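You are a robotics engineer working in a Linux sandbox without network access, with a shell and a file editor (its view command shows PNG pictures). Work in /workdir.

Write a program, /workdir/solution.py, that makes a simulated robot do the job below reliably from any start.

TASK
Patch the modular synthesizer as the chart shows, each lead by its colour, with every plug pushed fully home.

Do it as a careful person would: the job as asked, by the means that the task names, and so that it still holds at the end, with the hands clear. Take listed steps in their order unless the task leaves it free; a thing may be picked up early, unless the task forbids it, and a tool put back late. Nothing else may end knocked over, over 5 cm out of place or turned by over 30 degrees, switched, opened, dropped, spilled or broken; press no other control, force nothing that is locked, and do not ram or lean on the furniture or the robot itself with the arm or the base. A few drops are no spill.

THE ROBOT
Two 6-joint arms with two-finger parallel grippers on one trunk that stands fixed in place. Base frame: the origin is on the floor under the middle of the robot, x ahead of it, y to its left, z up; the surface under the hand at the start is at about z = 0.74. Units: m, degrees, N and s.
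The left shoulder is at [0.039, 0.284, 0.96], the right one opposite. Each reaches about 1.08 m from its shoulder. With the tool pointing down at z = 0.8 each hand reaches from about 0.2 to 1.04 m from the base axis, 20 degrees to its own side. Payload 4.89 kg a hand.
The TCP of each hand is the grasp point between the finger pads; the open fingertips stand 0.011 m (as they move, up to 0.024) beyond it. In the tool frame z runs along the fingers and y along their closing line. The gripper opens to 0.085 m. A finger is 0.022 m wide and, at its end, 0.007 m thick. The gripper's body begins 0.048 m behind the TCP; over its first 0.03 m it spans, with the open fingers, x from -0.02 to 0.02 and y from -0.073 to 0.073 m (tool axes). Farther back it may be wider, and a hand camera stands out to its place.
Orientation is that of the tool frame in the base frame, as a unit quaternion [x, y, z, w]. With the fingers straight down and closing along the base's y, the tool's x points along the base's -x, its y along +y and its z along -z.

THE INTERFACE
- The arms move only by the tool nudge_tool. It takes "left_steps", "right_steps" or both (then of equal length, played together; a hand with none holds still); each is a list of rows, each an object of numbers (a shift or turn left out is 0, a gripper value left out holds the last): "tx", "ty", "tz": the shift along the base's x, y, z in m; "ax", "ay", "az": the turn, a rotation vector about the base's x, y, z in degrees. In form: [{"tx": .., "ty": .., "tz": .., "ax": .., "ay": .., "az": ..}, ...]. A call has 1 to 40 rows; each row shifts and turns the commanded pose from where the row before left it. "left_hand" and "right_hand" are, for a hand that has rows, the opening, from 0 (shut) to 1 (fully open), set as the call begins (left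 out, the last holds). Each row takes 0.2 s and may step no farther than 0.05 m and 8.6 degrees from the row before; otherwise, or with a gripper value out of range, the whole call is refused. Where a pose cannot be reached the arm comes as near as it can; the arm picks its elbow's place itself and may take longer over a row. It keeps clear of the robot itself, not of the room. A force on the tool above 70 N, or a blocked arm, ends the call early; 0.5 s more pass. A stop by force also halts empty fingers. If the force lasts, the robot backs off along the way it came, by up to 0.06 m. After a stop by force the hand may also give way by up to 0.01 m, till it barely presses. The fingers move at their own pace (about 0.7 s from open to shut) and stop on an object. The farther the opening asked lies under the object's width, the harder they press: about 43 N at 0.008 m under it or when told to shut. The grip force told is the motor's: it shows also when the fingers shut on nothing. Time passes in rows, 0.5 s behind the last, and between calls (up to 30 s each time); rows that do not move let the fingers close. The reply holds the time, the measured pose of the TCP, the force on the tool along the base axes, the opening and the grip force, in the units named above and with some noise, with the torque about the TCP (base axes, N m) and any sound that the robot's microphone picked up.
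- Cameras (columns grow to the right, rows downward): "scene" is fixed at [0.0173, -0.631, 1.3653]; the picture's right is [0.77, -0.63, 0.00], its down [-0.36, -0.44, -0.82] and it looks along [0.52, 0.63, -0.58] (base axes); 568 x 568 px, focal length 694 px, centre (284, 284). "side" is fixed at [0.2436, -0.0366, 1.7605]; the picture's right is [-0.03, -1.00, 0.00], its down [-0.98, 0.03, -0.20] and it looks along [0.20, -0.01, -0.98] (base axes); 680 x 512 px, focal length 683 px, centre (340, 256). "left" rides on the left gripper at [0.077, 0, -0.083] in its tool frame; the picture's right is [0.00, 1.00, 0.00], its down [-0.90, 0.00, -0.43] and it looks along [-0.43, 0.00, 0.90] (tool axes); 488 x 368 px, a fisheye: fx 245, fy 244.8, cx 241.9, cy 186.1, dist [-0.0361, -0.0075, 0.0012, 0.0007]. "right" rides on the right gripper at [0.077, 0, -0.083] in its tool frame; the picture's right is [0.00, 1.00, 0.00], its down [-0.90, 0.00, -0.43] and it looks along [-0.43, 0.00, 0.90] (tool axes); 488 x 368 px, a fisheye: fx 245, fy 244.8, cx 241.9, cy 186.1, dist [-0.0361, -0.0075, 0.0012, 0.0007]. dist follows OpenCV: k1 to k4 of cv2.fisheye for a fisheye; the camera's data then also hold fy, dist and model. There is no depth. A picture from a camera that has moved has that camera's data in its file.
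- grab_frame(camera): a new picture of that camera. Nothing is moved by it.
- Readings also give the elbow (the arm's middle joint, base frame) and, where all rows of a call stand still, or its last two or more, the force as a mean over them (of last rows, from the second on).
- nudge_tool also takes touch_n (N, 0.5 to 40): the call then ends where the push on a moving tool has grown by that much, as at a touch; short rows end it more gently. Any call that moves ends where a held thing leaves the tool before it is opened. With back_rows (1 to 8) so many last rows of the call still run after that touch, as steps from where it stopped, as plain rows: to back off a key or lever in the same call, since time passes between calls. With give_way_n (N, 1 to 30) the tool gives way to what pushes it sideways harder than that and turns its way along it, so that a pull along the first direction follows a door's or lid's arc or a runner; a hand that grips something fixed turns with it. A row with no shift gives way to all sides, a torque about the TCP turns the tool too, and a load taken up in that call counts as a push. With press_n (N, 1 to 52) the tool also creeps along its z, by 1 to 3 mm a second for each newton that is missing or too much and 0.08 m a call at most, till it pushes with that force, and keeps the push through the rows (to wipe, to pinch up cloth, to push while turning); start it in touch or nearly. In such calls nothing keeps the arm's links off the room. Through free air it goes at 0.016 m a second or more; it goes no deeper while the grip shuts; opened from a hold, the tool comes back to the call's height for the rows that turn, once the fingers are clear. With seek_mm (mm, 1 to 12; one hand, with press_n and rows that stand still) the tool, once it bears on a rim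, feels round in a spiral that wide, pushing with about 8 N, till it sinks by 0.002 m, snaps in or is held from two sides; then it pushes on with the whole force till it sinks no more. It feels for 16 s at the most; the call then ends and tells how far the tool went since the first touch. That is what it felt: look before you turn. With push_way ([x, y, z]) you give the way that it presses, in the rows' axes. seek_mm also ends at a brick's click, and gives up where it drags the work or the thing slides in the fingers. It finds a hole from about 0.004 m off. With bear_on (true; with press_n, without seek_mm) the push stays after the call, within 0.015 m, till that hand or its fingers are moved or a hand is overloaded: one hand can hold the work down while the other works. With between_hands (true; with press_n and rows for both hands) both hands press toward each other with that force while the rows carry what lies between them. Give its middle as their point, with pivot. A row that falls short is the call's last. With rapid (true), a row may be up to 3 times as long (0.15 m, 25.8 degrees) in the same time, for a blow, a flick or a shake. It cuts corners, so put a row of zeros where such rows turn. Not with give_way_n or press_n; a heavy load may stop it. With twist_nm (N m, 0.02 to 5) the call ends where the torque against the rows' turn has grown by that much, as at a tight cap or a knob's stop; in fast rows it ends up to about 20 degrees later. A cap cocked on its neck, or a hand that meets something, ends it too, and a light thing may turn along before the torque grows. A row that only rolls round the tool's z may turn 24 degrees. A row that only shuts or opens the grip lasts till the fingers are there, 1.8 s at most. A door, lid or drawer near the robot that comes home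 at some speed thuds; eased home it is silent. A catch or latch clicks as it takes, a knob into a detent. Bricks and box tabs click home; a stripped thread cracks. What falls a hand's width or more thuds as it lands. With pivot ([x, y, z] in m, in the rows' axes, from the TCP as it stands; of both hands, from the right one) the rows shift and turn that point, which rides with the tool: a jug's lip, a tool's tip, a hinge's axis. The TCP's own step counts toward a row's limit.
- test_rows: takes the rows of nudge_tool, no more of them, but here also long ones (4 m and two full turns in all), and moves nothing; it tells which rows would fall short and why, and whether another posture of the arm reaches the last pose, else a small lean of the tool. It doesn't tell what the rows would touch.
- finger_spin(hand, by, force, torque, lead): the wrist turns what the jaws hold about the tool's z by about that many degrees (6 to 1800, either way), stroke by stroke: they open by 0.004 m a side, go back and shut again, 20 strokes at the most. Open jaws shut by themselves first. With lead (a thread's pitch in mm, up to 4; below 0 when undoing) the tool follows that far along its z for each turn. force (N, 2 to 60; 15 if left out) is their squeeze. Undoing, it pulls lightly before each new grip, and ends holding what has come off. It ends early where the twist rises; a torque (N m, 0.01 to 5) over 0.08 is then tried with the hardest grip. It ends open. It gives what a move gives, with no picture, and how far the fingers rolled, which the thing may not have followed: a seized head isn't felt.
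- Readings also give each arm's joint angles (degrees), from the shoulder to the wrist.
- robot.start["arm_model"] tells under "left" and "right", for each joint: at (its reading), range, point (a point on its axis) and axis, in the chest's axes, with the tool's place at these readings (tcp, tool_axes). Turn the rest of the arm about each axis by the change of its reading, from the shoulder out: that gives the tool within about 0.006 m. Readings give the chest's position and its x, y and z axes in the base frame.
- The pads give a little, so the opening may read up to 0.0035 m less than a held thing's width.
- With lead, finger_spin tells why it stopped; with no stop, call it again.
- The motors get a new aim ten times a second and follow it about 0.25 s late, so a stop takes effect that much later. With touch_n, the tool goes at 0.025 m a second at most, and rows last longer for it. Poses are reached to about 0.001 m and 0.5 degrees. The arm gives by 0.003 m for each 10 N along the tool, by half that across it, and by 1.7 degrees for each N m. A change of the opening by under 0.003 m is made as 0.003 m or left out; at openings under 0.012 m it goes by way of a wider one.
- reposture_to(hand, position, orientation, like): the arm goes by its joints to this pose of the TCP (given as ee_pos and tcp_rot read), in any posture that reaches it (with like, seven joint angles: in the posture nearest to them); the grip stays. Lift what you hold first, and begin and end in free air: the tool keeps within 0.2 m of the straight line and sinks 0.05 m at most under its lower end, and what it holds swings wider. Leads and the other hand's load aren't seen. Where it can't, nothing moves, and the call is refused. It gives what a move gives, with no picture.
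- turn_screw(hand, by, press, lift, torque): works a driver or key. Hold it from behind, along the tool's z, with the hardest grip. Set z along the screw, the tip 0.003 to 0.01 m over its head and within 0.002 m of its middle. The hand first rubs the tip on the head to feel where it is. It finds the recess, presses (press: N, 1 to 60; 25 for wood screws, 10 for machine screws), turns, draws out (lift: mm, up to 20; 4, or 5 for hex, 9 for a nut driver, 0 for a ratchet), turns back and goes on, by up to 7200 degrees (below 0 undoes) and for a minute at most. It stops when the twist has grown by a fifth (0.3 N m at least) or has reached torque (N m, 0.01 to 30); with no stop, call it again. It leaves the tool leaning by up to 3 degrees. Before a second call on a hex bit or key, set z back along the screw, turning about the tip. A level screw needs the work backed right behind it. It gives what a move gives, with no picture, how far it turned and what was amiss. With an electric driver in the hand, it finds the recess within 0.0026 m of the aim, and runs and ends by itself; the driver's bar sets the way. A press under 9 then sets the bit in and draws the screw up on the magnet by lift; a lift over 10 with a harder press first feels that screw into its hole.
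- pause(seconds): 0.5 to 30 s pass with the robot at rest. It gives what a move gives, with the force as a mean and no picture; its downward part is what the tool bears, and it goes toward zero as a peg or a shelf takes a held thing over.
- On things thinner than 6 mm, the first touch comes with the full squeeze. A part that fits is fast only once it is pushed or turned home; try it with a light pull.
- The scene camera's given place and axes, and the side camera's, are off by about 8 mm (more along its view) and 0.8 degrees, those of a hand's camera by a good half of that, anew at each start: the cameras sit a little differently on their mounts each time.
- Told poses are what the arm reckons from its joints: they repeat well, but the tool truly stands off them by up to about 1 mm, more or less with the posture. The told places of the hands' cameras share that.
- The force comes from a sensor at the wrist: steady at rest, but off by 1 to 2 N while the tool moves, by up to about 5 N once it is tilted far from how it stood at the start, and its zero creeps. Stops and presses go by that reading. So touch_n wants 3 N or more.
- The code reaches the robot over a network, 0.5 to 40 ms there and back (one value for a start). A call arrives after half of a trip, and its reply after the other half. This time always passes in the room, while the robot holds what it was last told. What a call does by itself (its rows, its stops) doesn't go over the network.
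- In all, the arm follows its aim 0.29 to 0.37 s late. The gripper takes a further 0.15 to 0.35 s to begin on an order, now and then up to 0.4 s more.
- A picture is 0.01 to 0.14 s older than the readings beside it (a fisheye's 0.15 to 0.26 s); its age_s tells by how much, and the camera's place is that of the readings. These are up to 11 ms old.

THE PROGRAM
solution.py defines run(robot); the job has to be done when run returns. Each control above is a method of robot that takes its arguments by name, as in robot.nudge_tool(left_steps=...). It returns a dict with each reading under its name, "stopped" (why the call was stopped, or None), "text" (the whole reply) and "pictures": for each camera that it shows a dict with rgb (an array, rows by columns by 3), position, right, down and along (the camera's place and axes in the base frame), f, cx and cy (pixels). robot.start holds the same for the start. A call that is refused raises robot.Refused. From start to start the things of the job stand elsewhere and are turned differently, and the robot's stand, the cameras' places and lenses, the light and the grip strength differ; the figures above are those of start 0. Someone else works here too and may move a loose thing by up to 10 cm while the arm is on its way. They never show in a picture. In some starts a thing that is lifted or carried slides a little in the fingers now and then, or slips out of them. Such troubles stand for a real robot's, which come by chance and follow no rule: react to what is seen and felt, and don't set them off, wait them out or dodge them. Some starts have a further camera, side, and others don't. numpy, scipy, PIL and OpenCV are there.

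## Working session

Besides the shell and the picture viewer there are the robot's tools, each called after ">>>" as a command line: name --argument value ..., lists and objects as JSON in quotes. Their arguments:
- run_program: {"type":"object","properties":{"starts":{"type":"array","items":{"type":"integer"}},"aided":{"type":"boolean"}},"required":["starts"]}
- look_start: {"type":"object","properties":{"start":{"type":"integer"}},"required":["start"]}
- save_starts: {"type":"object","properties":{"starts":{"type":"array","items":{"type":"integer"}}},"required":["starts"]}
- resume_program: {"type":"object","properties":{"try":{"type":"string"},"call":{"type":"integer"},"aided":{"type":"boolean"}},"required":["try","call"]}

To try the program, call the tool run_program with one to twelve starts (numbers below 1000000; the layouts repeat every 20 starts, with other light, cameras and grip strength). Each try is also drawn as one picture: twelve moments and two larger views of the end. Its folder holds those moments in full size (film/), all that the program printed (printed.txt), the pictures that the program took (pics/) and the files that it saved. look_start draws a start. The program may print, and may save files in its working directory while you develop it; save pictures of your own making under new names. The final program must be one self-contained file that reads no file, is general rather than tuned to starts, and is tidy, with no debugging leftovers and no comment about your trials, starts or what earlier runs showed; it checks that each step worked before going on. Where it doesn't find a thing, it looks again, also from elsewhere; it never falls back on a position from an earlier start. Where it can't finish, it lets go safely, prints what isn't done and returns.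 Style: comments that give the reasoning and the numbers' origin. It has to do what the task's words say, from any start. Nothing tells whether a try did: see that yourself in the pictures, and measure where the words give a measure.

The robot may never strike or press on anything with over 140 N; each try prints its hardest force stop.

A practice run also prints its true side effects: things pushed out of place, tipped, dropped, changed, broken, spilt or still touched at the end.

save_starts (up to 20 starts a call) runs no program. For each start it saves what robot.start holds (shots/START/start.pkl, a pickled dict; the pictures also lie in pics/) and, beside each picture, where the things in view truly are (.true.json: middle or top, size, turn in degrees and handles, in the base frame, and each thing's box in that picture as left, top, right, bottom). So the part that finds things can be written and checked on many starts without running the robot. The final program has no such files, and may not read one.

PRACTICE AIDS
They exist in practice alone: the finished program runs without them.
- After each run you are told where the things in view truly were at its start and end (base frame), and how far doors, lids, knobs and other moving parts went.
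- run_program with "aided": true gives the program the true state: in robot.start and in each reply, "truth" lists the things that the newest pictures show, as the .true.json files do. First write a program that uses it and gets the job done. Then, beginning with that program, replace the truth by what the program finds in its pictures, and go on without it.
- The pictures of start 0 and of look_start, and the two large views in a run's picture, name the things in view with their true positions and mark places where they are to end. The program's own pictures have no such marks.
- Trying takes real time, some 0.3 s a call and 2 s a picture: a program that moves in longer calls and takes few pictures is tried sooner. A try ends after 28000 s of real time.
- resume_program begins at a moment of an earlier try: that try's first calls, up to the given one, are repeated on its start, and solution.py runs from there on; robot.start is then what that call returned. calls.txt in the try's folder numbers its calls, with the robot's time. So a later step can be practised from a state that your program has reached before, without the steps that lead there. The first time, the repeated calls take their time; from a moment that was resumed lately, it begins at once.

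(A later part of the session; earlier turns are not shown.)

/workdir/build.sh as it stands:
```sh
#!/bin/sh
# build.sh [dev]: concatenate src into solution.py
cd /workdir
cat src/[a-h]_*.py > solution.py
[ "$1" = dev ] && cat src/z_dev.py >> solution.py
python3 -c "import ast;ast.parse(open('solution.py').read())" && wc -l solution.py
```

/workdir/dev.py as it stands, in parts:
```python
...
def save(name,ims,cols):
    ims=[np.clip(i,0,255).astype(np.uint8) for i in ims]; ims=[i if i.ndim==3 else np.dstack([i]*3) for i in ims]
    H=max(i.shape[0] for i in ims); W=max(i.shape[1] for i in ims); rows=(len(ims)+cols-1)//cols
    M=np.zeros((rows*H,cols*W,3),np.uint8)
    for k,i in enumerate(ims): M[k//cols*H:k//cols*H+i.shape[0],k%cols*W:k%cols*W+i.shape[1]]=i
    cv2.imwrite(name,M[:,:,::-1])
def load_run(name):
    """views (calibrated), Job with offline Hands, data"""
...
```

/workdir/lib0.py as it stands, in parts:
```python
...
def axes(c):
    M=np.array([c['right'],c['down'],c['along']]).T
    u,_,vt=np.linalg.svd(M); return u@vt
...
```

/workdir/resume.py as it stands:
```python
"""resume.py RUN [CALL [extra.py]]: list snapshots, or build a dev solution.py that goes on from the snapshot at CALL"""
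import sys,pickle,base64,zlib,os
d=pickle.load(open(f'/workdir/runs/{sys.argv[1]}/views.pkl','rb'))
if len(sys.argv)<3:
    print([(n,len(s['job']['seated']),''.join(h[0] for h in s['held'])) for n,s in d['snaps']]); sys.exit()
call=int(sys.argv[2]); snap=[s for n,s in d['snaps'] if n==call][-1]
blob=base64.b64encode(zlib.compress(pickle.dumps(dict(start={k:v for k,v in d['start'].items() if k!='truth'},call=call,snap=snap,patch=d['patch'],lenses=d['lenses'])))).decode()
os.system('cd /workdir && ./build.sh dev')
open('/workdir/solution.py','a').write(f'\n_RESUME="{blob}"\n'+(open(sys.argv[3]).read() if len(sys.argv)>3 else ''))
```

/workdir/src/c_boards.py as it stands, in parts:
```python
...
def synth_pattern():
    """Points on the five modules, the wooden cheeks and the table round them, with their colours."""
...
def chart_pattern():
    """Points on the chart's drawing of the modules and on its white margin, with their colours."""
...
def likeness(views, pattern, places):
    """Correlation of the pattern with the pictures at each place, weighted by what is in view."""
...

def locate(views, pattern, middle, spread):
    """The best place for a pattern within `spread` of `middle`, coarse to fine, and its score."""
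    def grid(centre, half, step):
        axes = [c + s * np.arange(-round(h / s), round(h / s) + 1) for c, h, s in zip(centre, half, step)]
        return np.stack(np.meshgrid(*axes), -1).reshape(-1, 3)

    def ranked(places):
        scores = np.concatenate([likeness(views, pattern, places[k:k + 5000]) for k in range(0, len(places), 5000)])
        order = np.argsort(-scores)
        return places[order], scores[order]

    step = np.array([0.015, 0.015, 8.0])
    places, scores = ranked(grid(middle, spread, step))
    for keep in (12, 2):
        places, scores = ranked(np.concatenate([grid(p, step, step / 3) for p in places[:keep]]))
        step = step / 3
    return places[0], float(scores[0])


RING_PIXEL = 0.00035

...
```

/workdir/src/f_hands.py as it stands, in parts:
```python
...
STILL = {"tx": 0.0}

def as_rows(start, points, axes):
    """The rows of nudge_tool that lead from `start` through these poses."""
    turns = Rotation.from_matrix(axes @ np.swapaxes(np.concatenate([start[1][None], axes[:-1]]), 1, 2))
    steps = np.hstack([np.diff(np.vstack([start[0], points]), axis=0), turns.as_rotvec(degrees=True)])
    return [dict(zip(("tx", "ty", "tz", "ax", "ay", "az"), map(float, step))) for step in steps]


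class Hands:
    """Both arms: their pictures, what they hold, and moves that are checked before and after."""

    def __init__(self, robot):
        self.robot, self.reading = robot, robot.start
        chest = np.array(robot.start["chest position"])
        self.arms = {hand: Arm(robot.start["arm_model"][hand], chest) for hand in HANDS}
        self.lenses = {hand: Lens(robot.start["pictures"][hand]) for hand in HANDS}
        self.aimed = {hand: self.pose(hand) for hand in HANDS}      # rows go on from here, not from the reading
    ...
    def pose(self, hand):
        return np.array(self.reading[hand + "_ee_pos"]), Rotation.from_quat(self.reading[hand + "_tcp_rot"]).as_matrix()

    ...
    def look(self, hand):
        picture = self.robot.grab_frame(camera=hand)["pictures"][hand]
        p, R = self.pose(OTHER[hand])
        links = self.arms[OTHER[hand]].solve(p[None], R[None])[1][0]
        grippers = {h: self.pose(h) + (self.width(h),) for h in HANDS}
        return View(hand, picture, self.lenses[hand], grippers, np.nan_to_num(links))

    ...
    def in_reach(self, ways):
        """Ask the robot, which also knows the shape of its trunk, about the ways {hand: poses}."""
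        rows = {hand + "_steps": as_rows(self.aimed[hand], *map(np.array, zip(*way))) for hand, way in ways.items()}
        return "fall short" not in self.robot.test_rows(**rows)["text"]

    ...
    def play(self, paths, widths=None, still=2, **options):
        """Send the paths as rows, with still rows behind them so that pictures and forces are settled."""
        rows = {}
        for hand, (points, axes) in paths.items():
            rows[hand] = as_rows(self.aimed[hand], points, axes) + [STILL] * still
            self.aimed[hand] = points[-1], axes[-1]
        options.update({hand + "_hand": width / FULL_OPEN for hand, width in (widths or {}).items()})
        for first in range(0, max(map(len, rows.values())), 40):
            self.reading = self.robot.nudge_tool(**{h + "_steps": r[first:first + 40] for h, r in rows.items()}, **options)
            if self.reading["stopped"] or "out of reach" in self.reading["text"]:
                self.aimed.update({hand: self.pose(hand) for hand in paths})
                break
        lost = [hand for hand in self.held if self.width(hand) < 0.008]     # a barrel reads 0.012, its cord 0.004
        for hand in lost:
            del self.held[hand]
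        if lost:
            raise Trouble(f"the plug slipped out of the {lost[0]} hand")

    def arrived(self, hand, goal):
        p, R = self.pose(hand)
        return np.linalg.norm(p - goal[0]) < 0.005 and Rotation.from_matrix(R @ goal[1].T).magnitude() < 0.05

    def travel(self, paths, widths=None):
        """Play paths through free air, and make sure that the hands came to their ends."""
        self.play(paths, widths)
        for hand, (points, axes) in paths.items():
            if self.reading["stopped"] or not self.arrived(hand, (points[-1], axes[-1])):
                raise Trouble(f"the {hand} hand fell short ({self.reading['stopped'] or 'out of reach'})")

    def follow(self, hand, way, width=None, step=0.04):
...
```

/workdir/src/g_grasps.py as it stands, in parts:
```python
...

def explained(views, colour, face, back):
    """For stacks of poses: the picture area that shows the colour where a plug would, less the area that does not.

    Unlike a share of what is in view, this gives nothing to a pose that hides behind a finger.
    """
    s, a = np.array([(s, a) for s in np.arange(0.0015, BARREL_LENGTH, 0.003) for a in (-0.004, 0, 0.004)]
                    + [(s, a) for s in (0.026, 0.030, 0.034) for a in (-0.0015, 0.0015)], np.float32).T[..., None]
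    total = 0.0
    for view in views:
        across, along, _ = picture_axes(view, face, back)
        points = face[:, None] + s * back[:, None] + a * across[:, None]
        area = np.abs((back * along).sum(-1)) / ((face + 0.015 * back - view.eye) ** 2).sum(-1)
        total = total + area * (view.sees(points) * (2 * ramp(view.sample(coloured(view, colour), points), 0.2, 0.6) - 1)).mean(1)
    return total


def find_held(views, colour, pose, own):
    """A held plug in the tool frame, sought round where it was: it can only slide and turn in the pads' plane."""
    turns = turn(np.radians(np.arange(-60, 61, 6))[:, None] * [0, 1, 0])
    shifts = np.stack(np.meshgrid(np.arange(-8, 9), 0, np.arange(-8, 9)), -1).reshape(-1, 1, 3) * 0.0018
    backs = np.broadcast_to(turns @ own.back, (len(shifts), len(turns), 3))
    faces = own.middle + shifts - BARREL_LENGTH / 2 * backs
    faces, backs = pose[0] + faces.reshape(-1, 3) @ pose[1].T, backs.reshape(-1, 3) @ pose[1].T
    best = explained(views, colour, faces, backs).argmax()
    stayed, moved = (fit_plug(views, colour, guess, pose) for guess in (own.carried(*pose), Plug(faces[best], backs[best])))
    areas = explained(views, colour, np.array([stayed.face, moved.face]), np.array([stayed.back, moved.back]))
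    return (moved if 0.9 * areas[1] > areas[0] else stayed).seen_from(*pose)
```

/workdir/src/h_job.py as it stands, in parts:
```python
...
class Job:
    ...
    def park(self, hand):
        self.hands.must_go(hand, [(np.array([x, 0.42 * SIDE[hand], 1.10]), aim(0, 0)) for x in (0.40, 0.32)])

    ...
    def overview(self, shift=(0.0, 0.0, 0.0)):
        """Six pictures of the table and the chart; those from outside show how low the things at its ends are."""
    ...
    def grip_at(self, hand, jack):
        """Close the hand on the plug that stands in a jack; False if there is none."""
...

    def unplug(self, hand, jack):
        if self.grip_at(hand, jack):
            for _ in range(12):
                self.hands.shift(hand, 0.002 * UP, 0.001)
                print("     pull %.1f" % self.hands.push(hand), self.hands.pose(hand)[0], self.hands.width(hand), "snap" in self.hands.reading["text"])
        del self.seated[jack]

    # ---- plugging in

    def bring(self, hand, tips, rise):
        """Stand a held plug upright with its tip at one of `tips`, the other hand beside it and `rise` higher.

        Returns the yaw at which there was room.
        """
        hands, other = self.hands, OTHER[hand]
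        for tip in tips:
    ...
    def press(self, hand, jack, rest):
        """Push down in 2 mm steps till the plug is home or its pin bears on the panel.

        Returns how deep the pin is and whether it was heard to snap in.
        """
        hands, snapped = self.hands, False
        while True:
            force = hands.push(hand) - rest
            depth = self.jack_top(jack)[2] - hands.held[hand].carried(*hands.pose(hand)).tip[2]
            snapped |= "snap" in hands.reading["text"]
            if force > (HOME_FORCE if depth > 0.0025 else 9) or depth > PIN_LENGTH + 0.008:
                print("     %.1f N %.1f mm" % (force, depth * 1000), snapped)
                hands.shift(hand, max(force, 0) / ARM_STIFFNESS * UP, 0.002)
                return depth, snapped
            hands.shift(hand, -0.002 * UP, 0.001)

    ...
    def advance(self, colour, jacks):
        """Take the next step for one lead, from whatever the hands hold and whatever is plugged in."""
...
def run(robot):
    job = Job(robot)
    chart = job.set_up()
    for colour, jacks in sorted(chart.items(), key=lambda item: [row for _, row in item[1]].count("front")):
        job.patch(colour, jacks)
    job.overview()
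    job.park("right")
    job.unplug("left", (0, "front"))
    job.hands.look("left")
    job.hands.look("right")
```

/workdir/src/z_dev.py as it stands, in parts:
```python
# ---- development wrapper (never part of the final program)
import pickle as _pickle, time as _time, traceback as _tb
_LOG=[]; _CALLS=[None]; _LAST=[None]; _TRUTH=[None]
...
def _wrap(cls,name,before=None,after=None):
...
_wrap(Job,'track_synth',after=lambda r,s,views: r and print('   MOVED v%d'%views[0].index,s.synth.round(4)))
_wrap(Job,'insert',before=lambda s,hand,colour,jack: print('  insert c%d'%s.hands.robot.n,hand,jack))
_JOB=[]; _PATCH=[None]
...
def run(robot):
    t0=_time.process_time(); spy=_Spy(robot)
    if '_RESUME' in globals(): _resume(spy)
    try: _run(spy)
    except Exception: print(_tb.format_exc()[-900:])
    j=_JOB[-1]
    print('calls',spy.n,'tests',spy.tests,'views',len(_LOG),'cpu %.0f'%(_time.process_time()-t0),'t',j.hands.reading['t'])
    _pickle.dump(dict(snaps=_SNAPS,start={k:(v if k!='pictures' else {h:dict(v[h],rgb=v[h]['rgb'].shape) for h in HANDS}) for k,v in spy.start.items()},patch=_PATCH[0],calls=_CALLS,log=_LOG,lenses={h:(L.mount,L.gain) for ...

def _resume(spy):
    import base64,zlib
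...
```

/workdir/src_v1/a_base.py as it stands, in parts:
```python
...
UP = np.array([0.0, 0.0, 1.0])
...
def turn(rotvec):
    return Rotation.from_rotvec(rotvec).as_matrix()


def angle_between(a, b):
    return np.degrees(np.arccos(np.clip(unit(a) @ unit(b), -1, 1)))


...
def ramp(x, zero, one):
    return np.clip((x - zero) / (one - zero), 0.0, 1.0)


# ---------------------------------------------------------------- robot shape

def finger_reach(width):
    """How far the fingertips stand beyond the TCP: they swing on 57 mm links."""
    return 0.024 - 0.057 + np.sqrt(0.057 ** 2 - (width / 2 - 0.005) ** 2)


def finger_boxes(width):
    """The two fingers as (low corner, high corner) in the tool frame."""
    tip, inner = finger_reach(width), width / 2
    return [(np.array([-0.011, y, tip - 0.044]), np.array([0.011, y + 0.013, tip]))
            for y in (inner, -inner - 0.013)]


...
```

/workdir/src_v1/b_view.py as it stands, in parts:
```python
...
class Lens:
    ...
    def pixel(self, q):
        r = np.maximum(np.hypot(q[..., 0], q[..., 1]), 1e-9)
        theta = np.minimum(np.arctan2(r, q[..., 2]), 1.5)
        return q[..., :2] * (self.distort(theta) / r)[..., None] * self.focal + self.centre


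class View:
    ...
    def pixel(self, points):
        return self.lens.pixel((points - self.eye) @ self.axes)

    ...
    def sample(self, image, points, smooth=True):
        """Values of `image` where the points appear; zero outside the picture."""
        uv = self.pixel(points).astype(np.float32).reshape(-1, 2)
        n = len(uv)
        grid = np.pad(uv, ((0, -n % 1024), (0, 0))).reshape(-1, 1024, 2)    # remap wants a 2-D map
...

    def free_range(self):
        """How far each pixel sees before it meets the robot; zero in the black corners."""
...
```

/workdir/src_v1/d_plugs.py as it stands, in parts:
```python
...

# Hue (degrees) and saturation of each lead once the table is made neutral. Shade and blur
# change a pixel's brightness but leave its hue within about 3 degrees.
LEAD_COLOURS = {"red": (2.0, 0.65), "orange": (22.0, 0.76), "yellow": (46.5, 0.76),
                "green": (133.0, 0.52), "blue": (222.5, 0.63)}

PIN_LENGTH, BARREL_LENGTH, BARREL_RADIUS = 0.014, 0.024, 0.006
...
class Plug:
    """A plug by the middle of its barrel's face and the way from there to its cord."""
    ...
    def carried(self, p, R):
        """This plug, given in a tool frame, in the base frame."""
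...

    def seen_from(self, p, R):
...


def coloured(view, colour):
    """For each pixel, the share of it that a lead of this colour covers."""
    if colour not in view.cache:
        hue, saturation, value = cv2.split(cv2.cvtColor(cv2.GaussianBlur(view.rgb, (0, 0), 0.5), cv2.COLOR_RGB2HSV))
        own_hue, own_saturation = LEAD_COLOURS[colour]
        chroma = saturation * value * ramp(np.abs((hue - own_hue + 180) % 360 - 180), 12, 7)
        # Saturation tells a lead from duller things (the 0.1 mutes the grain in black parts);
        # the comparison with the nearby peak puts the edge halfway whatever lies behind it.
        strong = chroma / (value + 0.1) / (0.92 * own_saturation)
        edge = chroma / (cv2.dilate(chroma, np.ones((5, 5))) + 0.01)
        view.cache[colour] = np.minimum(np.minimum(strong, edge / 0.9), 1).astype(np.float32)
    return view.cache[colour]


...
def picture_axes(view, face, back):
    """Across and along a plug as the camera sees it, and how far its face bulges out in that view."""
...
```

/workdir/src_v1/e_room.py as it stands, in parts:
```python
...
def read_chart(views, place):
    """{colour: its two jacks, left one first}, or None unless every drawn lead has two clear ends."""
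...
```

```bash
cd /workdir && python3 - <<'EOF'
p='src/f_hands.py'; s=open(p).read()
a=s.index("def as_rows("); b=s.index("class Hands:")
s=s[:a]+'''def as_rows(start, points, axes):
    """The rows of nudge_tool that lead from `start` through these poses, and the pose where they end.

    The robot rounds rows to 0.1 mm and 0.01 degrees, so each row makes up for the last one's rounding.
    """
    (p, R), rows = start, []
    for point, turned in zip(points, axes):
        shift, twist = np.round(point - p, 4), np.round(Rotation.from_matrix(turned @ R.T).as_rotvec(degrees=True), 2)
        p, R = p + shift, turn(np.radians(twist)) @ R
        rows.append(dict(zip(("tx", "ty", "tz", "ax", "ay", "az"), map(float, (*shift, *twist)))))
    return rows, (p, R)


'''+s[b:]
s=s.replace("as_rows(self.aimed[hand], *map(np.array, zip(*way))) for","as_rows(self.aimed[hand], *zip(*way))[0] for")
s=s.replace('''            rows[hand] = as_rows(self.aimed[hand], points, axes) + [STILL] * still
            self.aimed[hand] = points[-1], axes[-1]
''','''            rows[hand], self.aimed[hand] = as_rows(self.aimed[hand], points, axes)
            rows[hand] += [STILL] * still
''')
s=s.replace('''            if self.reading["stopped"] or not self.arrived(hand, (points[-1], axes[-1])):
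''','''            if self.reading["stopped"] or not self.arrived(hand, (points[-1], axes[-1])):
                self.aimed[hand] = self.pose(hand)
''')
open(p,'w').write(s)
EOF
./build.sh dev
```

```text
1463 solution.py
```

>>> run_program --starts '[0]' --aided true

```text
start 0: the program ran to its end; ended at 988 s after 680 calls; force stops 0; side effects: ms yellow lead b is still touched; picture: runs/021_start0/film.png
truly, at the start (base frame, m): yellow lead middle [0.35, 0.212, 0.743]; yellow plug middle [0.251, 0.189, 0.746], turned -66.0 degrees; yellow plug middle [0.268, 0.153, 0.746], turned -66.0 degrees; green lead middle [0.513, -0.376, 0.743]; green plug middle [0.438, -0.306, 0.746], turned -122.0 degrees; green plug middle [0.417, -0.34, 0.746], turned -122.0 degrees; red lead middle [0.537, 0.312, 0.743]; red plug middle [0.435, 0.32, 0.746], turned -83.0 degrees; red plug middle [0.44, 0.28, 0.746], turned -83.0 degrees; blue lead middle [0.409, -0.173, 0.743]; blue plug middle [0.312, -0.142, 0.746], turned -96.0 degrees; blue plug middle [0.308, -0.182, 0.746], turned -96.0 degrees; orange lead middle [0.223, -0.15, 0.743]; orange plug middle [0.277, -0.064, 0.746], turned 159.0 degrees; orange plug middle [0.24, -0.05, 0.746], turned 159.0 degrees; polish bottle middle [0.545, 0.375, 0.795], turned -75.0 degrees
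truly, at the end (base frame, m): yellow lead middle [0.475, 0.042, 0.899]; yellow plug middle [0.447, 0.02, 0.802], turned 86.0 degrees; yellow plug middle [0.434, 0.074, 0.827], turned -98.0 degrees; green lead middle [0.496, 0.029, 0.886]; green plug middle [0.46, -0.035, 0.803], turned -60.0 degrees; green plug middle [0.474, 0.083, 0.803], turned 116.0 degrees; red lead middle [0.546, -0.015, 0.868]; red plug middle [0.511, -0.081, 0.803], turned 77.0 degrees; red plug middle [0.486, 0.029, 0.803], turned -95.0 degrees; blue lead middle [0.562, -0.072, 0.862]; blue plug middle [0.499, -0.026, 0.803], turned -157.0 degrees; blue plug middle [0.523, -0.135, 0.803], turned -60.0 degrees; orange lead middle [0.459, -0.12, 0.897]; orange plug middle [0.484, -0.144, 0.803], turned 53.0 degrees; orange plug middle [0.472, -0.089, 0.803], turned 117.0 degrees; modular synthesizer middle [0.503, -0.025, 0.772], turned -77.0 degrees
7] slant 65.1 score 0.57 err [ 2.  -0.3  0.1] tilt 20/1 | before err [ 0.4 -0.3  2.3] tilt 0/1
 take c366 v74 green left [ 0.4   -0.001  0.938] 0.76 err [-0.5 -0.6  1.9] tilt 8/3 cost -1.26 slant 45 skew 0
   held v75 [11.7  0.  28.8] slant 47.7 score 0.47 err [-1.3 -0.4  1.9] tilt 3/5 | before err [-0.1 -0.6  1.8] tilt 0/5
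  insert c375 left (0, 'rear')
     25.2 N 12.6 mm True
   held v77 [ 8.5 -0.1 33.9] slant 45.2 score 0.47 err [-1.5 -1.8  1.5] tilt 0/4 | before err [-0.1 -0.9  2.8] tilt 0/4
  insert c398 right (2, 'front')
     22.6 N 12.1 mm True
 take c446 v88 orange right [ 0.281 -0.055  0.746] 0.99 err [ 0.1 -0.8  0. ] tilt 90/90 cost 0.10 slant 70 skew 0
 take c466 v91 orange left [ 0.411 -0.004  0.938] 0.91 err [ 0.1 -1.7  0.9] tilt 8/5 cost -1.26 slant 45 skew 0
 take c489 v94 orange right [ 0.351 -0.016  0.964] 0.98 err [-1.5 -1.   0.6] tilt 26/25 cost -1.26 slant 45 skew 0
   held v95 [11.8 -0.1 28.2] slant 48.3 score 0.96 err [-0.7  0.1  0.4] tilt 3/3 | before err [0.8 0.  0. ] tilt 0/3
  insert c498 left (3, 'front')
     25.0 N 13.5 mm True
   held v97 [10.6  0.  31.2] slant 44.3 score 0.70 err [-0.7 -0.1 -0.5] tilt 1/0 | before err [-1.2 -0.5  0.3] tilt 0/0
  insert c522 right (4, 'front')
     24.1 N 14.0 mm True
 take c570 v108 yellow left [0.258 0.148 0.746] 0.99 err [-0.1 -0.6  0. ] tilt 90/90 cost -0.90 slant 45 skew 0
 take c590 v111 yellow right [0.405 0.004 0.947] 0.98 err [ 0.2  0.1 -0.2] tilt 4/3 cost -1.26 slant 45 skew 0
   held v112 [ 7.5  0.  34.3] slant 44.7 score 0.97 err [-1.1  0.2  0.8] tilt 0/1 | before err [-0.3  0.   1.6] tilt 0/1
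  insert c599 left (0, 'front')
     22.6 N 13.3 mm True
   held v114 [11.3 -0.1 29.8] slant 46.3 score 0.96 err [-0.4 -0.9 -0.1] tilt 1/1 | before err [-0.1 -0.5  0.3] tilt 0/1
  insert c622 right (1, 'front')
     26.0 N 14.2 mm True
     pull -4.7 [0.4215 0.0752 0.8229] 0.012 False
     pull -5.9 [0.4214 0.0753 0.8251] 0.012 False
     pull -6.2 [0.4215 0.0754 0.8263] 0.012 False
     pull -1.4 [0.4212 0.0757 0.83  ] 0.012 False
     pull -1.3 [0.4214 0.0756 0.8316] 0.012 False
   [call 672 ['heard: pop']]
     pull 1.4 [0.4212 0.0755 0.8346] 0.012 False
     pull 0.7 [0.4212 0.0754 0.8363] 0.012 False
     pull 0.8 [0.4213 0.0753 0.8385] 0.012 False
     pull 0.7 [0.4206 0.076  0.8401] 0.012 False
     pull 0.4 [0.4204 0.0761 0.8423] 0.012 False
     pull 0.5 [0.4208 0.0759 0.8442] 0.012 False
     pull 0.3 [0.4206 0.076  0.8468] 0.012 False
calls 680 tests 163 views 124 cpu 70 t 987.5
```

```bash
cd /workdir && grep -n "held" runs/021_start0/printed.txt | head -6 | cut -c1-150; cat > t8.py <<'EOF'
exec(open('dev.py').read())
ims=[]
for run,i,c in (('020_start0',66,'green'),('021_start0',75,'green'),('021_start0',77,'green'),('021_start0',97,'orange'),('021_start0',112,'yellow')):
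    vs,job=load_run(run); v=vs[i]; q=v.held[v.hand].carried(*v.grippers[v.hand][:2]); col=[]
    for w in (vs[i],vs[i+1]):
        cc=tuple(map(float,np.round(w.pixel(q.middle)))); n=90 if w is v else 60
        col.append(cv2.resize(cv2.getRectSubPix(np.clip(w.rgb*150,0,255).astype(np.uint8),(n,n),cc),(200,200),interpolation=cv2.INTER_CUBIC))
        m=np.dstack([coloured(w,c),coloured(w,c),(w.free_range()<np.linalg.norm(q.middle-w.eye)).astype(np.float32)*0.6])
        col.append(cv2.resize(cv2.getRectSubPix(m,(n,n),cc),(200,200))*255)
    ims+=col
save('v/a.png',ims,8)
EOF
python3 t8.py
```

```text
3:   held v31 [ 8.2 -0.1 35.4] slant 43.4 score 0.66 err [-0.8 -0.1  1.5] tilt 1/4 | before err [ 0.1 -0.1  3.6] tilt 0/4
8:   held v33 [10.8  0.  28.7] slant 47.1 score 0.93 err [-1.1  0.   0.1] tilt 2/3 | before err [-0.5  0.4 -0.7] tilt 0/3
13:   held v49 [13.4  0.  28.4] slant 46.4 score 0.86 err [-0.9 -0.3  0.3] tilt 2/3 | before err [ 1.9 -0.7  1.1] tilt 0/3
16:   held v51 [ 6.5 -0.1 33.3] slant 45.7 score 0.97 err [-1.5 -0.1  0.7] tilt 1/1 | before err [-1.   0.3  0.1] tilt 0/1
21:   held v68 [13.1  0.2 29.7] slant 65.1 score 0.57 err [ 2.  -0.3  0.1] tilt 20/1 | before err [ 0.4 -0.3  2.3] tilt 0/1
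23:   held v75 [11.7  0.  28.8] slant 47.7 score 0.47 err [-1.3 -0.4  1.9] tilt 3/5 | before err [-0.1 -0.6  1.8] tilt 0/5
```

View /workdir/v/a.png

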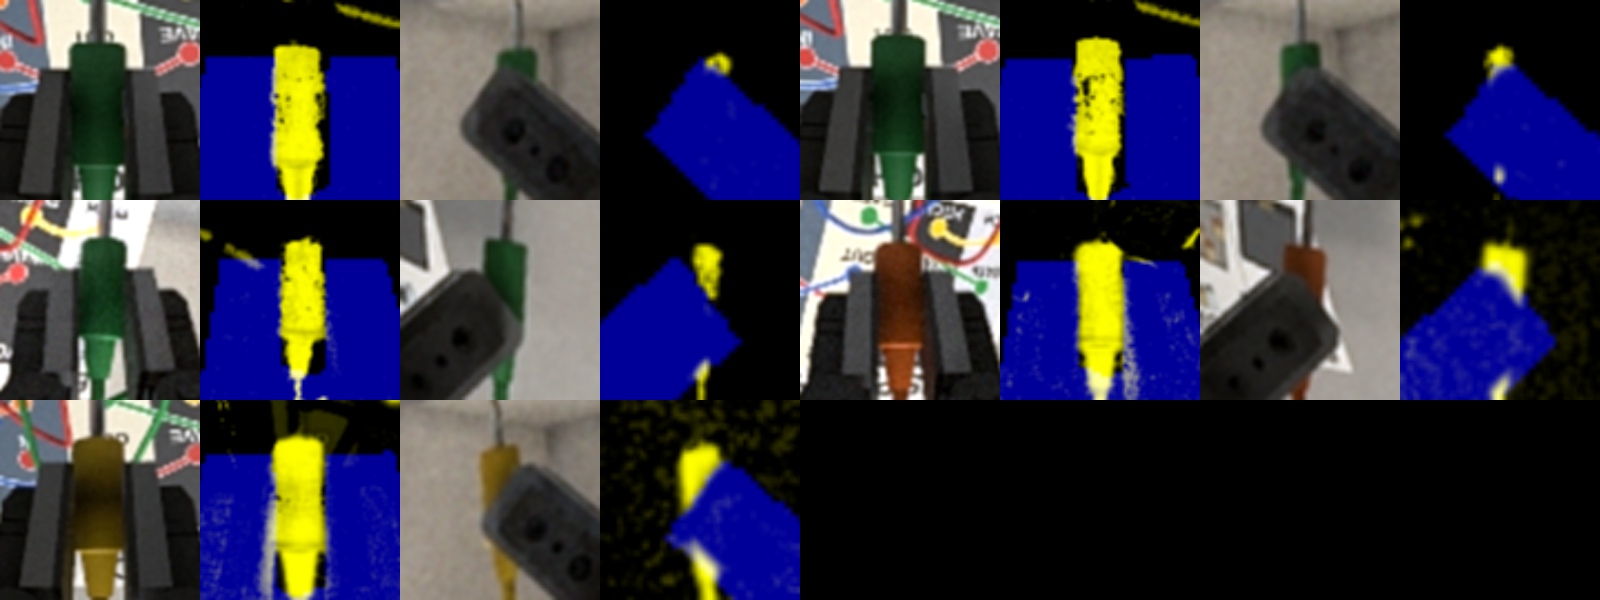

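```bash
cd /workdir && python3 - <<'EOF'
p='src/d_plugs.py'; s=open(p).read()
s=s.replace('''# Hue (degrees) and saturation of each lead once the table is made neutral. Shade and blur
# change a pixel's brightness but leave its hue within about 3 degrees.
LEAD_COLOURS = {"red": (2.0, 0.65), "orange": (22.0, 0.76), "yellow": (46.5, 0.76),
                "green": (133.0, 0.52), "blue": (222.5, 0.63)}''','''# Hue (degrees) and saturation of each lead once the table is made neutral, and how far the hue
# may stray: half the way to the next colour on the table (another lead, a teal block, a module).
LEAD_COLOURS = {"red": (2.0, 0.65, 10), "orange": (22.0, 0.76, 10), "yellow": (46.5, 0.76, 11),
                "green": (131.0, 0.52, 25), "blue": (223.5, 0.63, 12)}''')
s=s.replace('''        own_hue, own_saturation = LEAD_COLOURS[colour]
        chroma = saturation * value * ramp(np.abs((hue - own_hue + 180) % 360 - 180), 12, 7)''','''        own_hue, own_saturation, stray = LEAD_COLOURS[colour]
        chroma = saturation * value * ramp(np.abs((hue - own_hue + 180) % 360 - 180) / stray, 1.2, 0.7)''')
open(p,'w').write(s)
EOF
cat > t9.py <<'EOF'
exec(open('dev.py').read())
import re,sys
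def explained2(views, colour, face, back, pin_w=0.15, side_w=1.0):
    s, a = np.array([(s, a) for s in np.arange(0.001, BARREL_LENGTH, 0.002) for a in (-0.005,-0.003,-0.001,0.001,0.003,0.005)]
                    + [(s, a) for s in np.arange(0.025,0.034,0.002) for a in (-0.003,-0.001,0.001,0.003)]
                    + [(s, a) for s in np.arange(0.035,0.042,0.002) for a in (-0.001,0.001)], np.float32).T[..., None]
    total = 0.0
    for k,view in enumerate(views):
        if ('ev',colour) not in view.cache:
            share = coloured(view, colour); value = view.rgb.max(-1)
            view.cache['ev',colour] = (share - (1 - share) * ramp(value, 0.4, 0.6) * (cv2.dilate(view.free_range(),np.ones((3,3))) > 0.3)).astype(np.float32)
            view.cache['log'] = np.log(view.rgb.mean(-1) + 0.1)
        across, along, bulge = (v[:, None] for v in picture_axes(view, face, back))
        shorten = np.abs((back[:, None] * along).sum(-1,keepdims=True))
        # the barrel's ends bulge
        stretch = bulge * np.sqrt(1-(a/0.006)**2) * np.clip(s/0.012-1,-1,1)*(s<0.024)
        points = face[:, None] + s * back[:, None] + a * across + stretch*along
        scale = (np.linalg.norm(face[len(face)//2]*0+view.cache['mid'] - view.eye) / np.linalg.norm(face + 0.012 * back - view.eye, axis=1)) ** 2
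        area = (shorten[:,0,0]+bulge[:,0,0]*0.785/0.012*0.8) * scale
        total = total + (side_w if k else 1)*area * view.sample(view.cache['ev',colour], points).mean(1)
        pin = face[:, None] - np.arange(0.005, 0.013, 0.0015, np.float32)[:, None] * back[:, None]
        c, l, r = (view.sample(view.cache['log'], pin + o * across).mean(1) for o in (0, -0.003, 0.003))
        if k: total = total + pin_w * ramp(np.maximum(np.minimum(l - c, r - c), np.minimum(c - l, c - r)), 0.0, 0.25)
    return total
def find_held2(views, colour, pose, own, **kw):
    for v in views: v.cache['mid']=own.carried(*pose).middle
    def poses(x):
        backs = turn(x[:, 3:] * [0, 1, 0]) @ own.back
        faces = own.face*[1,0,1] + x[:, :3]
        return (pose[0] + faces @ pose[1].T).astype(np.float32), (backs @ pose[1].T).astype(np.float32)
    def grid(c, half, step):
        axes = [a + s * np.arange(-h, h + 1) for a, h, s in zip(c, half, step)]
        return np.stack(np.meshgrid(*axes), -1).reshape(-1, 4)
    step = np.array([0.002, 0.0006, 0.002, np.radians(8)])
    x = grid(np.zeros(4), (9, 0, 9, 7), step)
    for keep in (20, 5, 1, 1):
        g = explained2(views,colour,*poses(x),**kw)
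        best = x[np.argsort(-g)[:keep]]
        step = step / [2, 1.5, 2, 2]
        x = np.concatenate([grid(b, (1, 1, 1, 1), step) for b in best])
    face, back = poses(best)
    return Plug(face[0].astype(float), back[0].astype(float), g.max()).seen_from(*pose)
def cases(runs):
    for run in runs:
        vs,job=load_run(run); colour=None
        for l in open(f'runs/{run}/printed.txt'):
            m=re.match(r' *take c\d+ v\d+ (\w+) ',l)
            if m: colour=m[1]
            m=re.match(r' *held v(\d+)',l)
            if m: i=int(m[1]); yield run,i,colour,[vs[i],vs[i+1]]
def terr(q,c,v):
    cc=q.face+0.0105*q.back; t=min([t for t in v.truth if t['name']==c+' plug'],key=lambda t:np.linalg.norm(cc-t['centre']))
    return np.append((cc-t['centre'])*1000,angle_between(q.back,UP)-t['tilt'])
if __name__=='__main__':
    C=list(cases(sys.argv[1:]))
    for name,f in (('old',find_held),('new',find_held2),('nopin',lambda *a:find_held2(*a,pin_w=0)),('side2',lambda *a:find_held2(*a,side_w=2,pin_w=0.3))):
        rng=np.random.default_rng(0); E=[]
        for run,i,c,V in C:
            v=V[0]; own=v.held[v.hand]; pose=v.grippers[v.hand][:2]
            for k in range(2):
                o=own
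                if k:
                    b=turn(np.array([0,np.radians(rng.uniform(-30,30)),0]))@own.back
                    o=Plug(own.middle+rng.uniform(-.008,.008,3)*[1,0,1]-0.012*b,b)
                r=f(V,c,pose,o); E.append(terr(r.carried(*pose),c,V[1]))
                if name!='old' and (abs(E[-1][3])>6 or np.linalg.norm(E[-1][:3])>3): print('  ',run,i,c,k,E[-1].round(1),'%.2f'%r.score)
        E=np.array(E); print(name,len(E),'mean',E.mean(0).round(1),'rms',np.sqrt((E**2).mean(0)).round(1),'max',np.abs(E).max(0).round(1))
EOF
time python3 t9.py 016_start0 020_start0 021_start0
```

```text
old 44 mean [-0.8 -0.2  0.5  0.3] rms [1.1 0.6 0.9 4.7] max [ 2.5  1.9  1.7 28.4]
new 44 mean [-1.2 -0.4  0.5 -0.3] rms [1.3 0.7 0.7 1.4] max [2.5 1.3 1.7 3.9]
nopin 44 mean [-1.1 -0.4  0.4 -0.4] rms [1.3 0.7 0.7 1.5] max [2.5 1.3 1.7 3.9]
side2 44 mean [-1.2 -0.4  0.4 -0.4] rms [1.3 0.6 0.6 1.5] max [2.4 1.4 1.7 3.9]
real	0m37.746s
user	0m36.658s
sys	0m2.161s
```

```bash
cd /workdir && python3 - <<'EOF'
p='src/a_base.py'; s=open(p).read()
s=s.replace('''    return np.clip((x - zero) / (one - zero), 0.0, 1.0)
''','''    return np.clip((x - zero) / (one - zero), 0.0, 1.0)


def search(score, middle, spread, step):
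    """The best point within `spread` of `middle` and its score: a grid, then ever finer ones round the best."""
    def grid(centre, half, step):
        axes = [c + s * np.arange(-round(h / s), round(h / s) + 1) for c, h, s in zip(centre, half, step)]
        return np.stack(np.meshgrid(*axes), -1).reshape(-1, len(axes))

    points, step = grid(middle, spread, step), np.array(step)
    for keep in (24, 8, 3, 1):
        scores = np.concatenate([score(points[k:k + 4000]) for k in range(0, len(points), 4000)])
        best, step = points[np.argsort(-scores)[:keep]], step / 2
        points = np.concatenate([grid(point, step, step) for point in best])
    return best[0], float(scores.max())
''')
open(p,'w').write(s)
p='src/c_boards.py'; s=open(p).read()
a=s.index("def locate("); b=s.index("RING_PIXEL =")
s=s[:a]+'''def locate(views, pattern, middle, spread):
    """The best place for a pattern within `spread` of `middle`, and its score."""
    return search(lambda places: likeness(views, pattern, places), middle, spread, (0.012, 0.012, 8.0))


'''+s[b:]
open(p,'w').write(s)
p='src/g_grasps.py'; s=open(p).read()
a=s.index("def explained(")
s=s[:a]+'''def find_held(views, colour, pose, own):
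    """A held plug in the tool frame, sought round where it was: it can only slide and turn in the pads' plane.

    The fingers hide most of it, so the best pose is the one that covers the most of its colour
    and the least of plain background. Dark and hidden parts count neither way.
    """
    s, a = np.array([(s, a) for s in np.arange(0.001, 0.042, 0.002) for a in np.arange(-0.005, 0.006, 0.002)
                     if abs(a) < np.interp(s, [0.0239, 0.024, 0.035], [0.006, 0.0045, 0.0029])], np.float32).T[..., None]
    rounding = np.sqrt(1 - (a / BARREL_RADIUS) ** 2) * (2 * s / BARREL_LENGTH - 1) * (s < BARREL_LENGTH)
    evidence = []
    for view in views:
        share, clear = coloured(view, colour), cv2.dilate(view.free_range(), np.ones((3, 3))) > 0.3
        evidence.append((share - (1 - share) * ramp(view.rgb.max(-1), 0.4, 0.6) * clear).astype(np.float32))

    def poses(x):
        faces, backs = own.face * [1, 0, 1] + x[:, :3], turn(x[:, 3:] * [0, 1, 0]) @ own.back
        return pose[0] + faces @ pose[1].T, backs @ pose[1].T

    def covered(x):
        (faces, backs), total = (v.astype(np.float32) for v in poses(x)), 0.0
        for view, image in zip(views, evidence):
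            across, along, bulge = picture_axes(view, faces, backs)
            points = faces[:, None] + s * backs[:, None] + a * across[:, None] + rounding * (bulge * along)[:, None]
            length = np.abs((backs * along).sum(-1)) + 0.3 * bulge[:, 0] / BARREL_RADIUS
            nearness = np.linalg.norm(pose[0] - view.eye) / np.linalg.norm(faces + 0.012 * backs - view.eye, axis=1)
            total = total + length * nearness ** 2 * view.sample(image, points).mean(1)
        return total

    best, score = search(covered, np.zeros(4), (0.018, 0, 0.018, 1.0), (0.002, 0.0008, 0.002, 0.14))
    return Plug(*(v[0] for v in poses(best[None])), score).seen_from(*pose)
'''
open(p,'w').write(s)
p='src/h_job.py'; s=open(p).read()
a=s.index("    def unplug("); b=s.index("    # ---- plugging in")
s=s[:a]+'''    def unplug(self, hand, jack):
        """Draw a plug out of its jack, which takes about 7 N: less than the synthesizer weighs."""
        gripped = self.grip_at(hand, jack)
        del self.seated[jack]
        if gripped:
            self.hands.shift(hand, 0.03 * UP, 0.002)

'''+s[b:]
s=s.replace('''    job.overview()
    job.park("right")
    job.unplug("left", (0, "front"))
    job.hands.look("left")
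    job.hands.look("right")
''','''    job.overview()
''')
s=s.replace('''                print("     %.1f N %.1f mm" % (force, depth * 1000), snapped)\n''','')
open(p,'w').write(s)

p='src/z_dev.py'; s=open(p).read()
s=s.replace("_wrap(Job,'insert',","_wrap(Job,'press',after=lambda r,s,hand,jack,rest: print('     %.1f mm'%(r[0]*1000),r[1]))\n_wrap(Job,'insert',")
# keep the reply short: details go to a file, only events to stdout
s=s.replace("import pickle as _pickle,","""_print=print; _FULL=open('log.txt','w')
def print(*a,**k):
    t=' '.join(map(str,a)); _FULL.write(t+'\\n'); _FULL.flush()
    if not t.startswith((' take','   held','  insert','     ')): _print(t[:900] if 'Traceback' in t else t[:160])
import pickle as _pickle,""")
s=s.replace("print(_tb.format_exc()[-900:])","print('Traceback',_tb.format_exc()[-400:])")
s=s.replace("    j=_JOB[-1]\n","    j=_JOB[-1]\n    print('seated',len(j.seated),'pecks',sum(1 for l in open('log.txt') if l.endswith(('mm False\\n','mm True\\n'))),'takes',sum(1 for l in open('log.txt') if l.startswith(' take')))\n")
open(p,'w').write(s)
EOF
sed -i "s/for l in open(f'runs\/{run}\/printed.txt')/for l in open((glob.glob(f'runs\/{run}\/log.txt')+[f'runs\/{run}\/printed.txt'])[0])/; s/(('old',find_held),.*:$/(('src',find_held),):/" t9.py && python3 t9.py 016_start0 020_start0 021_start0 && cat > t8.py <<'EOF'
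exec(open('dev.py').read())
vs,job=load_run('021_start0')
t0=time.time(); print(locate(vs[2:6], synth_pattern(), (0.55, 0, 0), (0.25, 0.36, 48)),locate(vs[2:6], chart_pattern(), (0.7, 0, 0), (0.2, 0.36, 40)),job.synth,job.chart,time.time()-t0, read_chart(vs[:18],job.chart))
EOF
python3 t8.py && ./build.sh dev
```

```text
   016_start0 48 blue 1 [-2.8 -1.1  0.7  2.5] 0.75
src 44 mean [-1.1 -0.4  0.5 -0.4] rms [1.3 0.6 0.7 1.5] max [2.8 1.2 1.7 3.9]
(array([ 0.502 , -0.0255, 12.    ]), 0.868975818157196) (array([0.6685, 0.0165, 1.    ]), 0.8187116384506226) [ 0.5022 -0.0258 12.6619] [0.6683 0.015  1.7778] 3.4897332191467285 {'red': [(1, 'rear'), (3, 'rear')], 'orange': [(3, 'front'), (4, 'front')], 'yellow': [(0, 'front'), (1, 'front')], 'green': [(0, 'rear'), (2, 'front')], 'blue': [(2, 'rear'), (4, 'rear')]}
1467 solution.py
```

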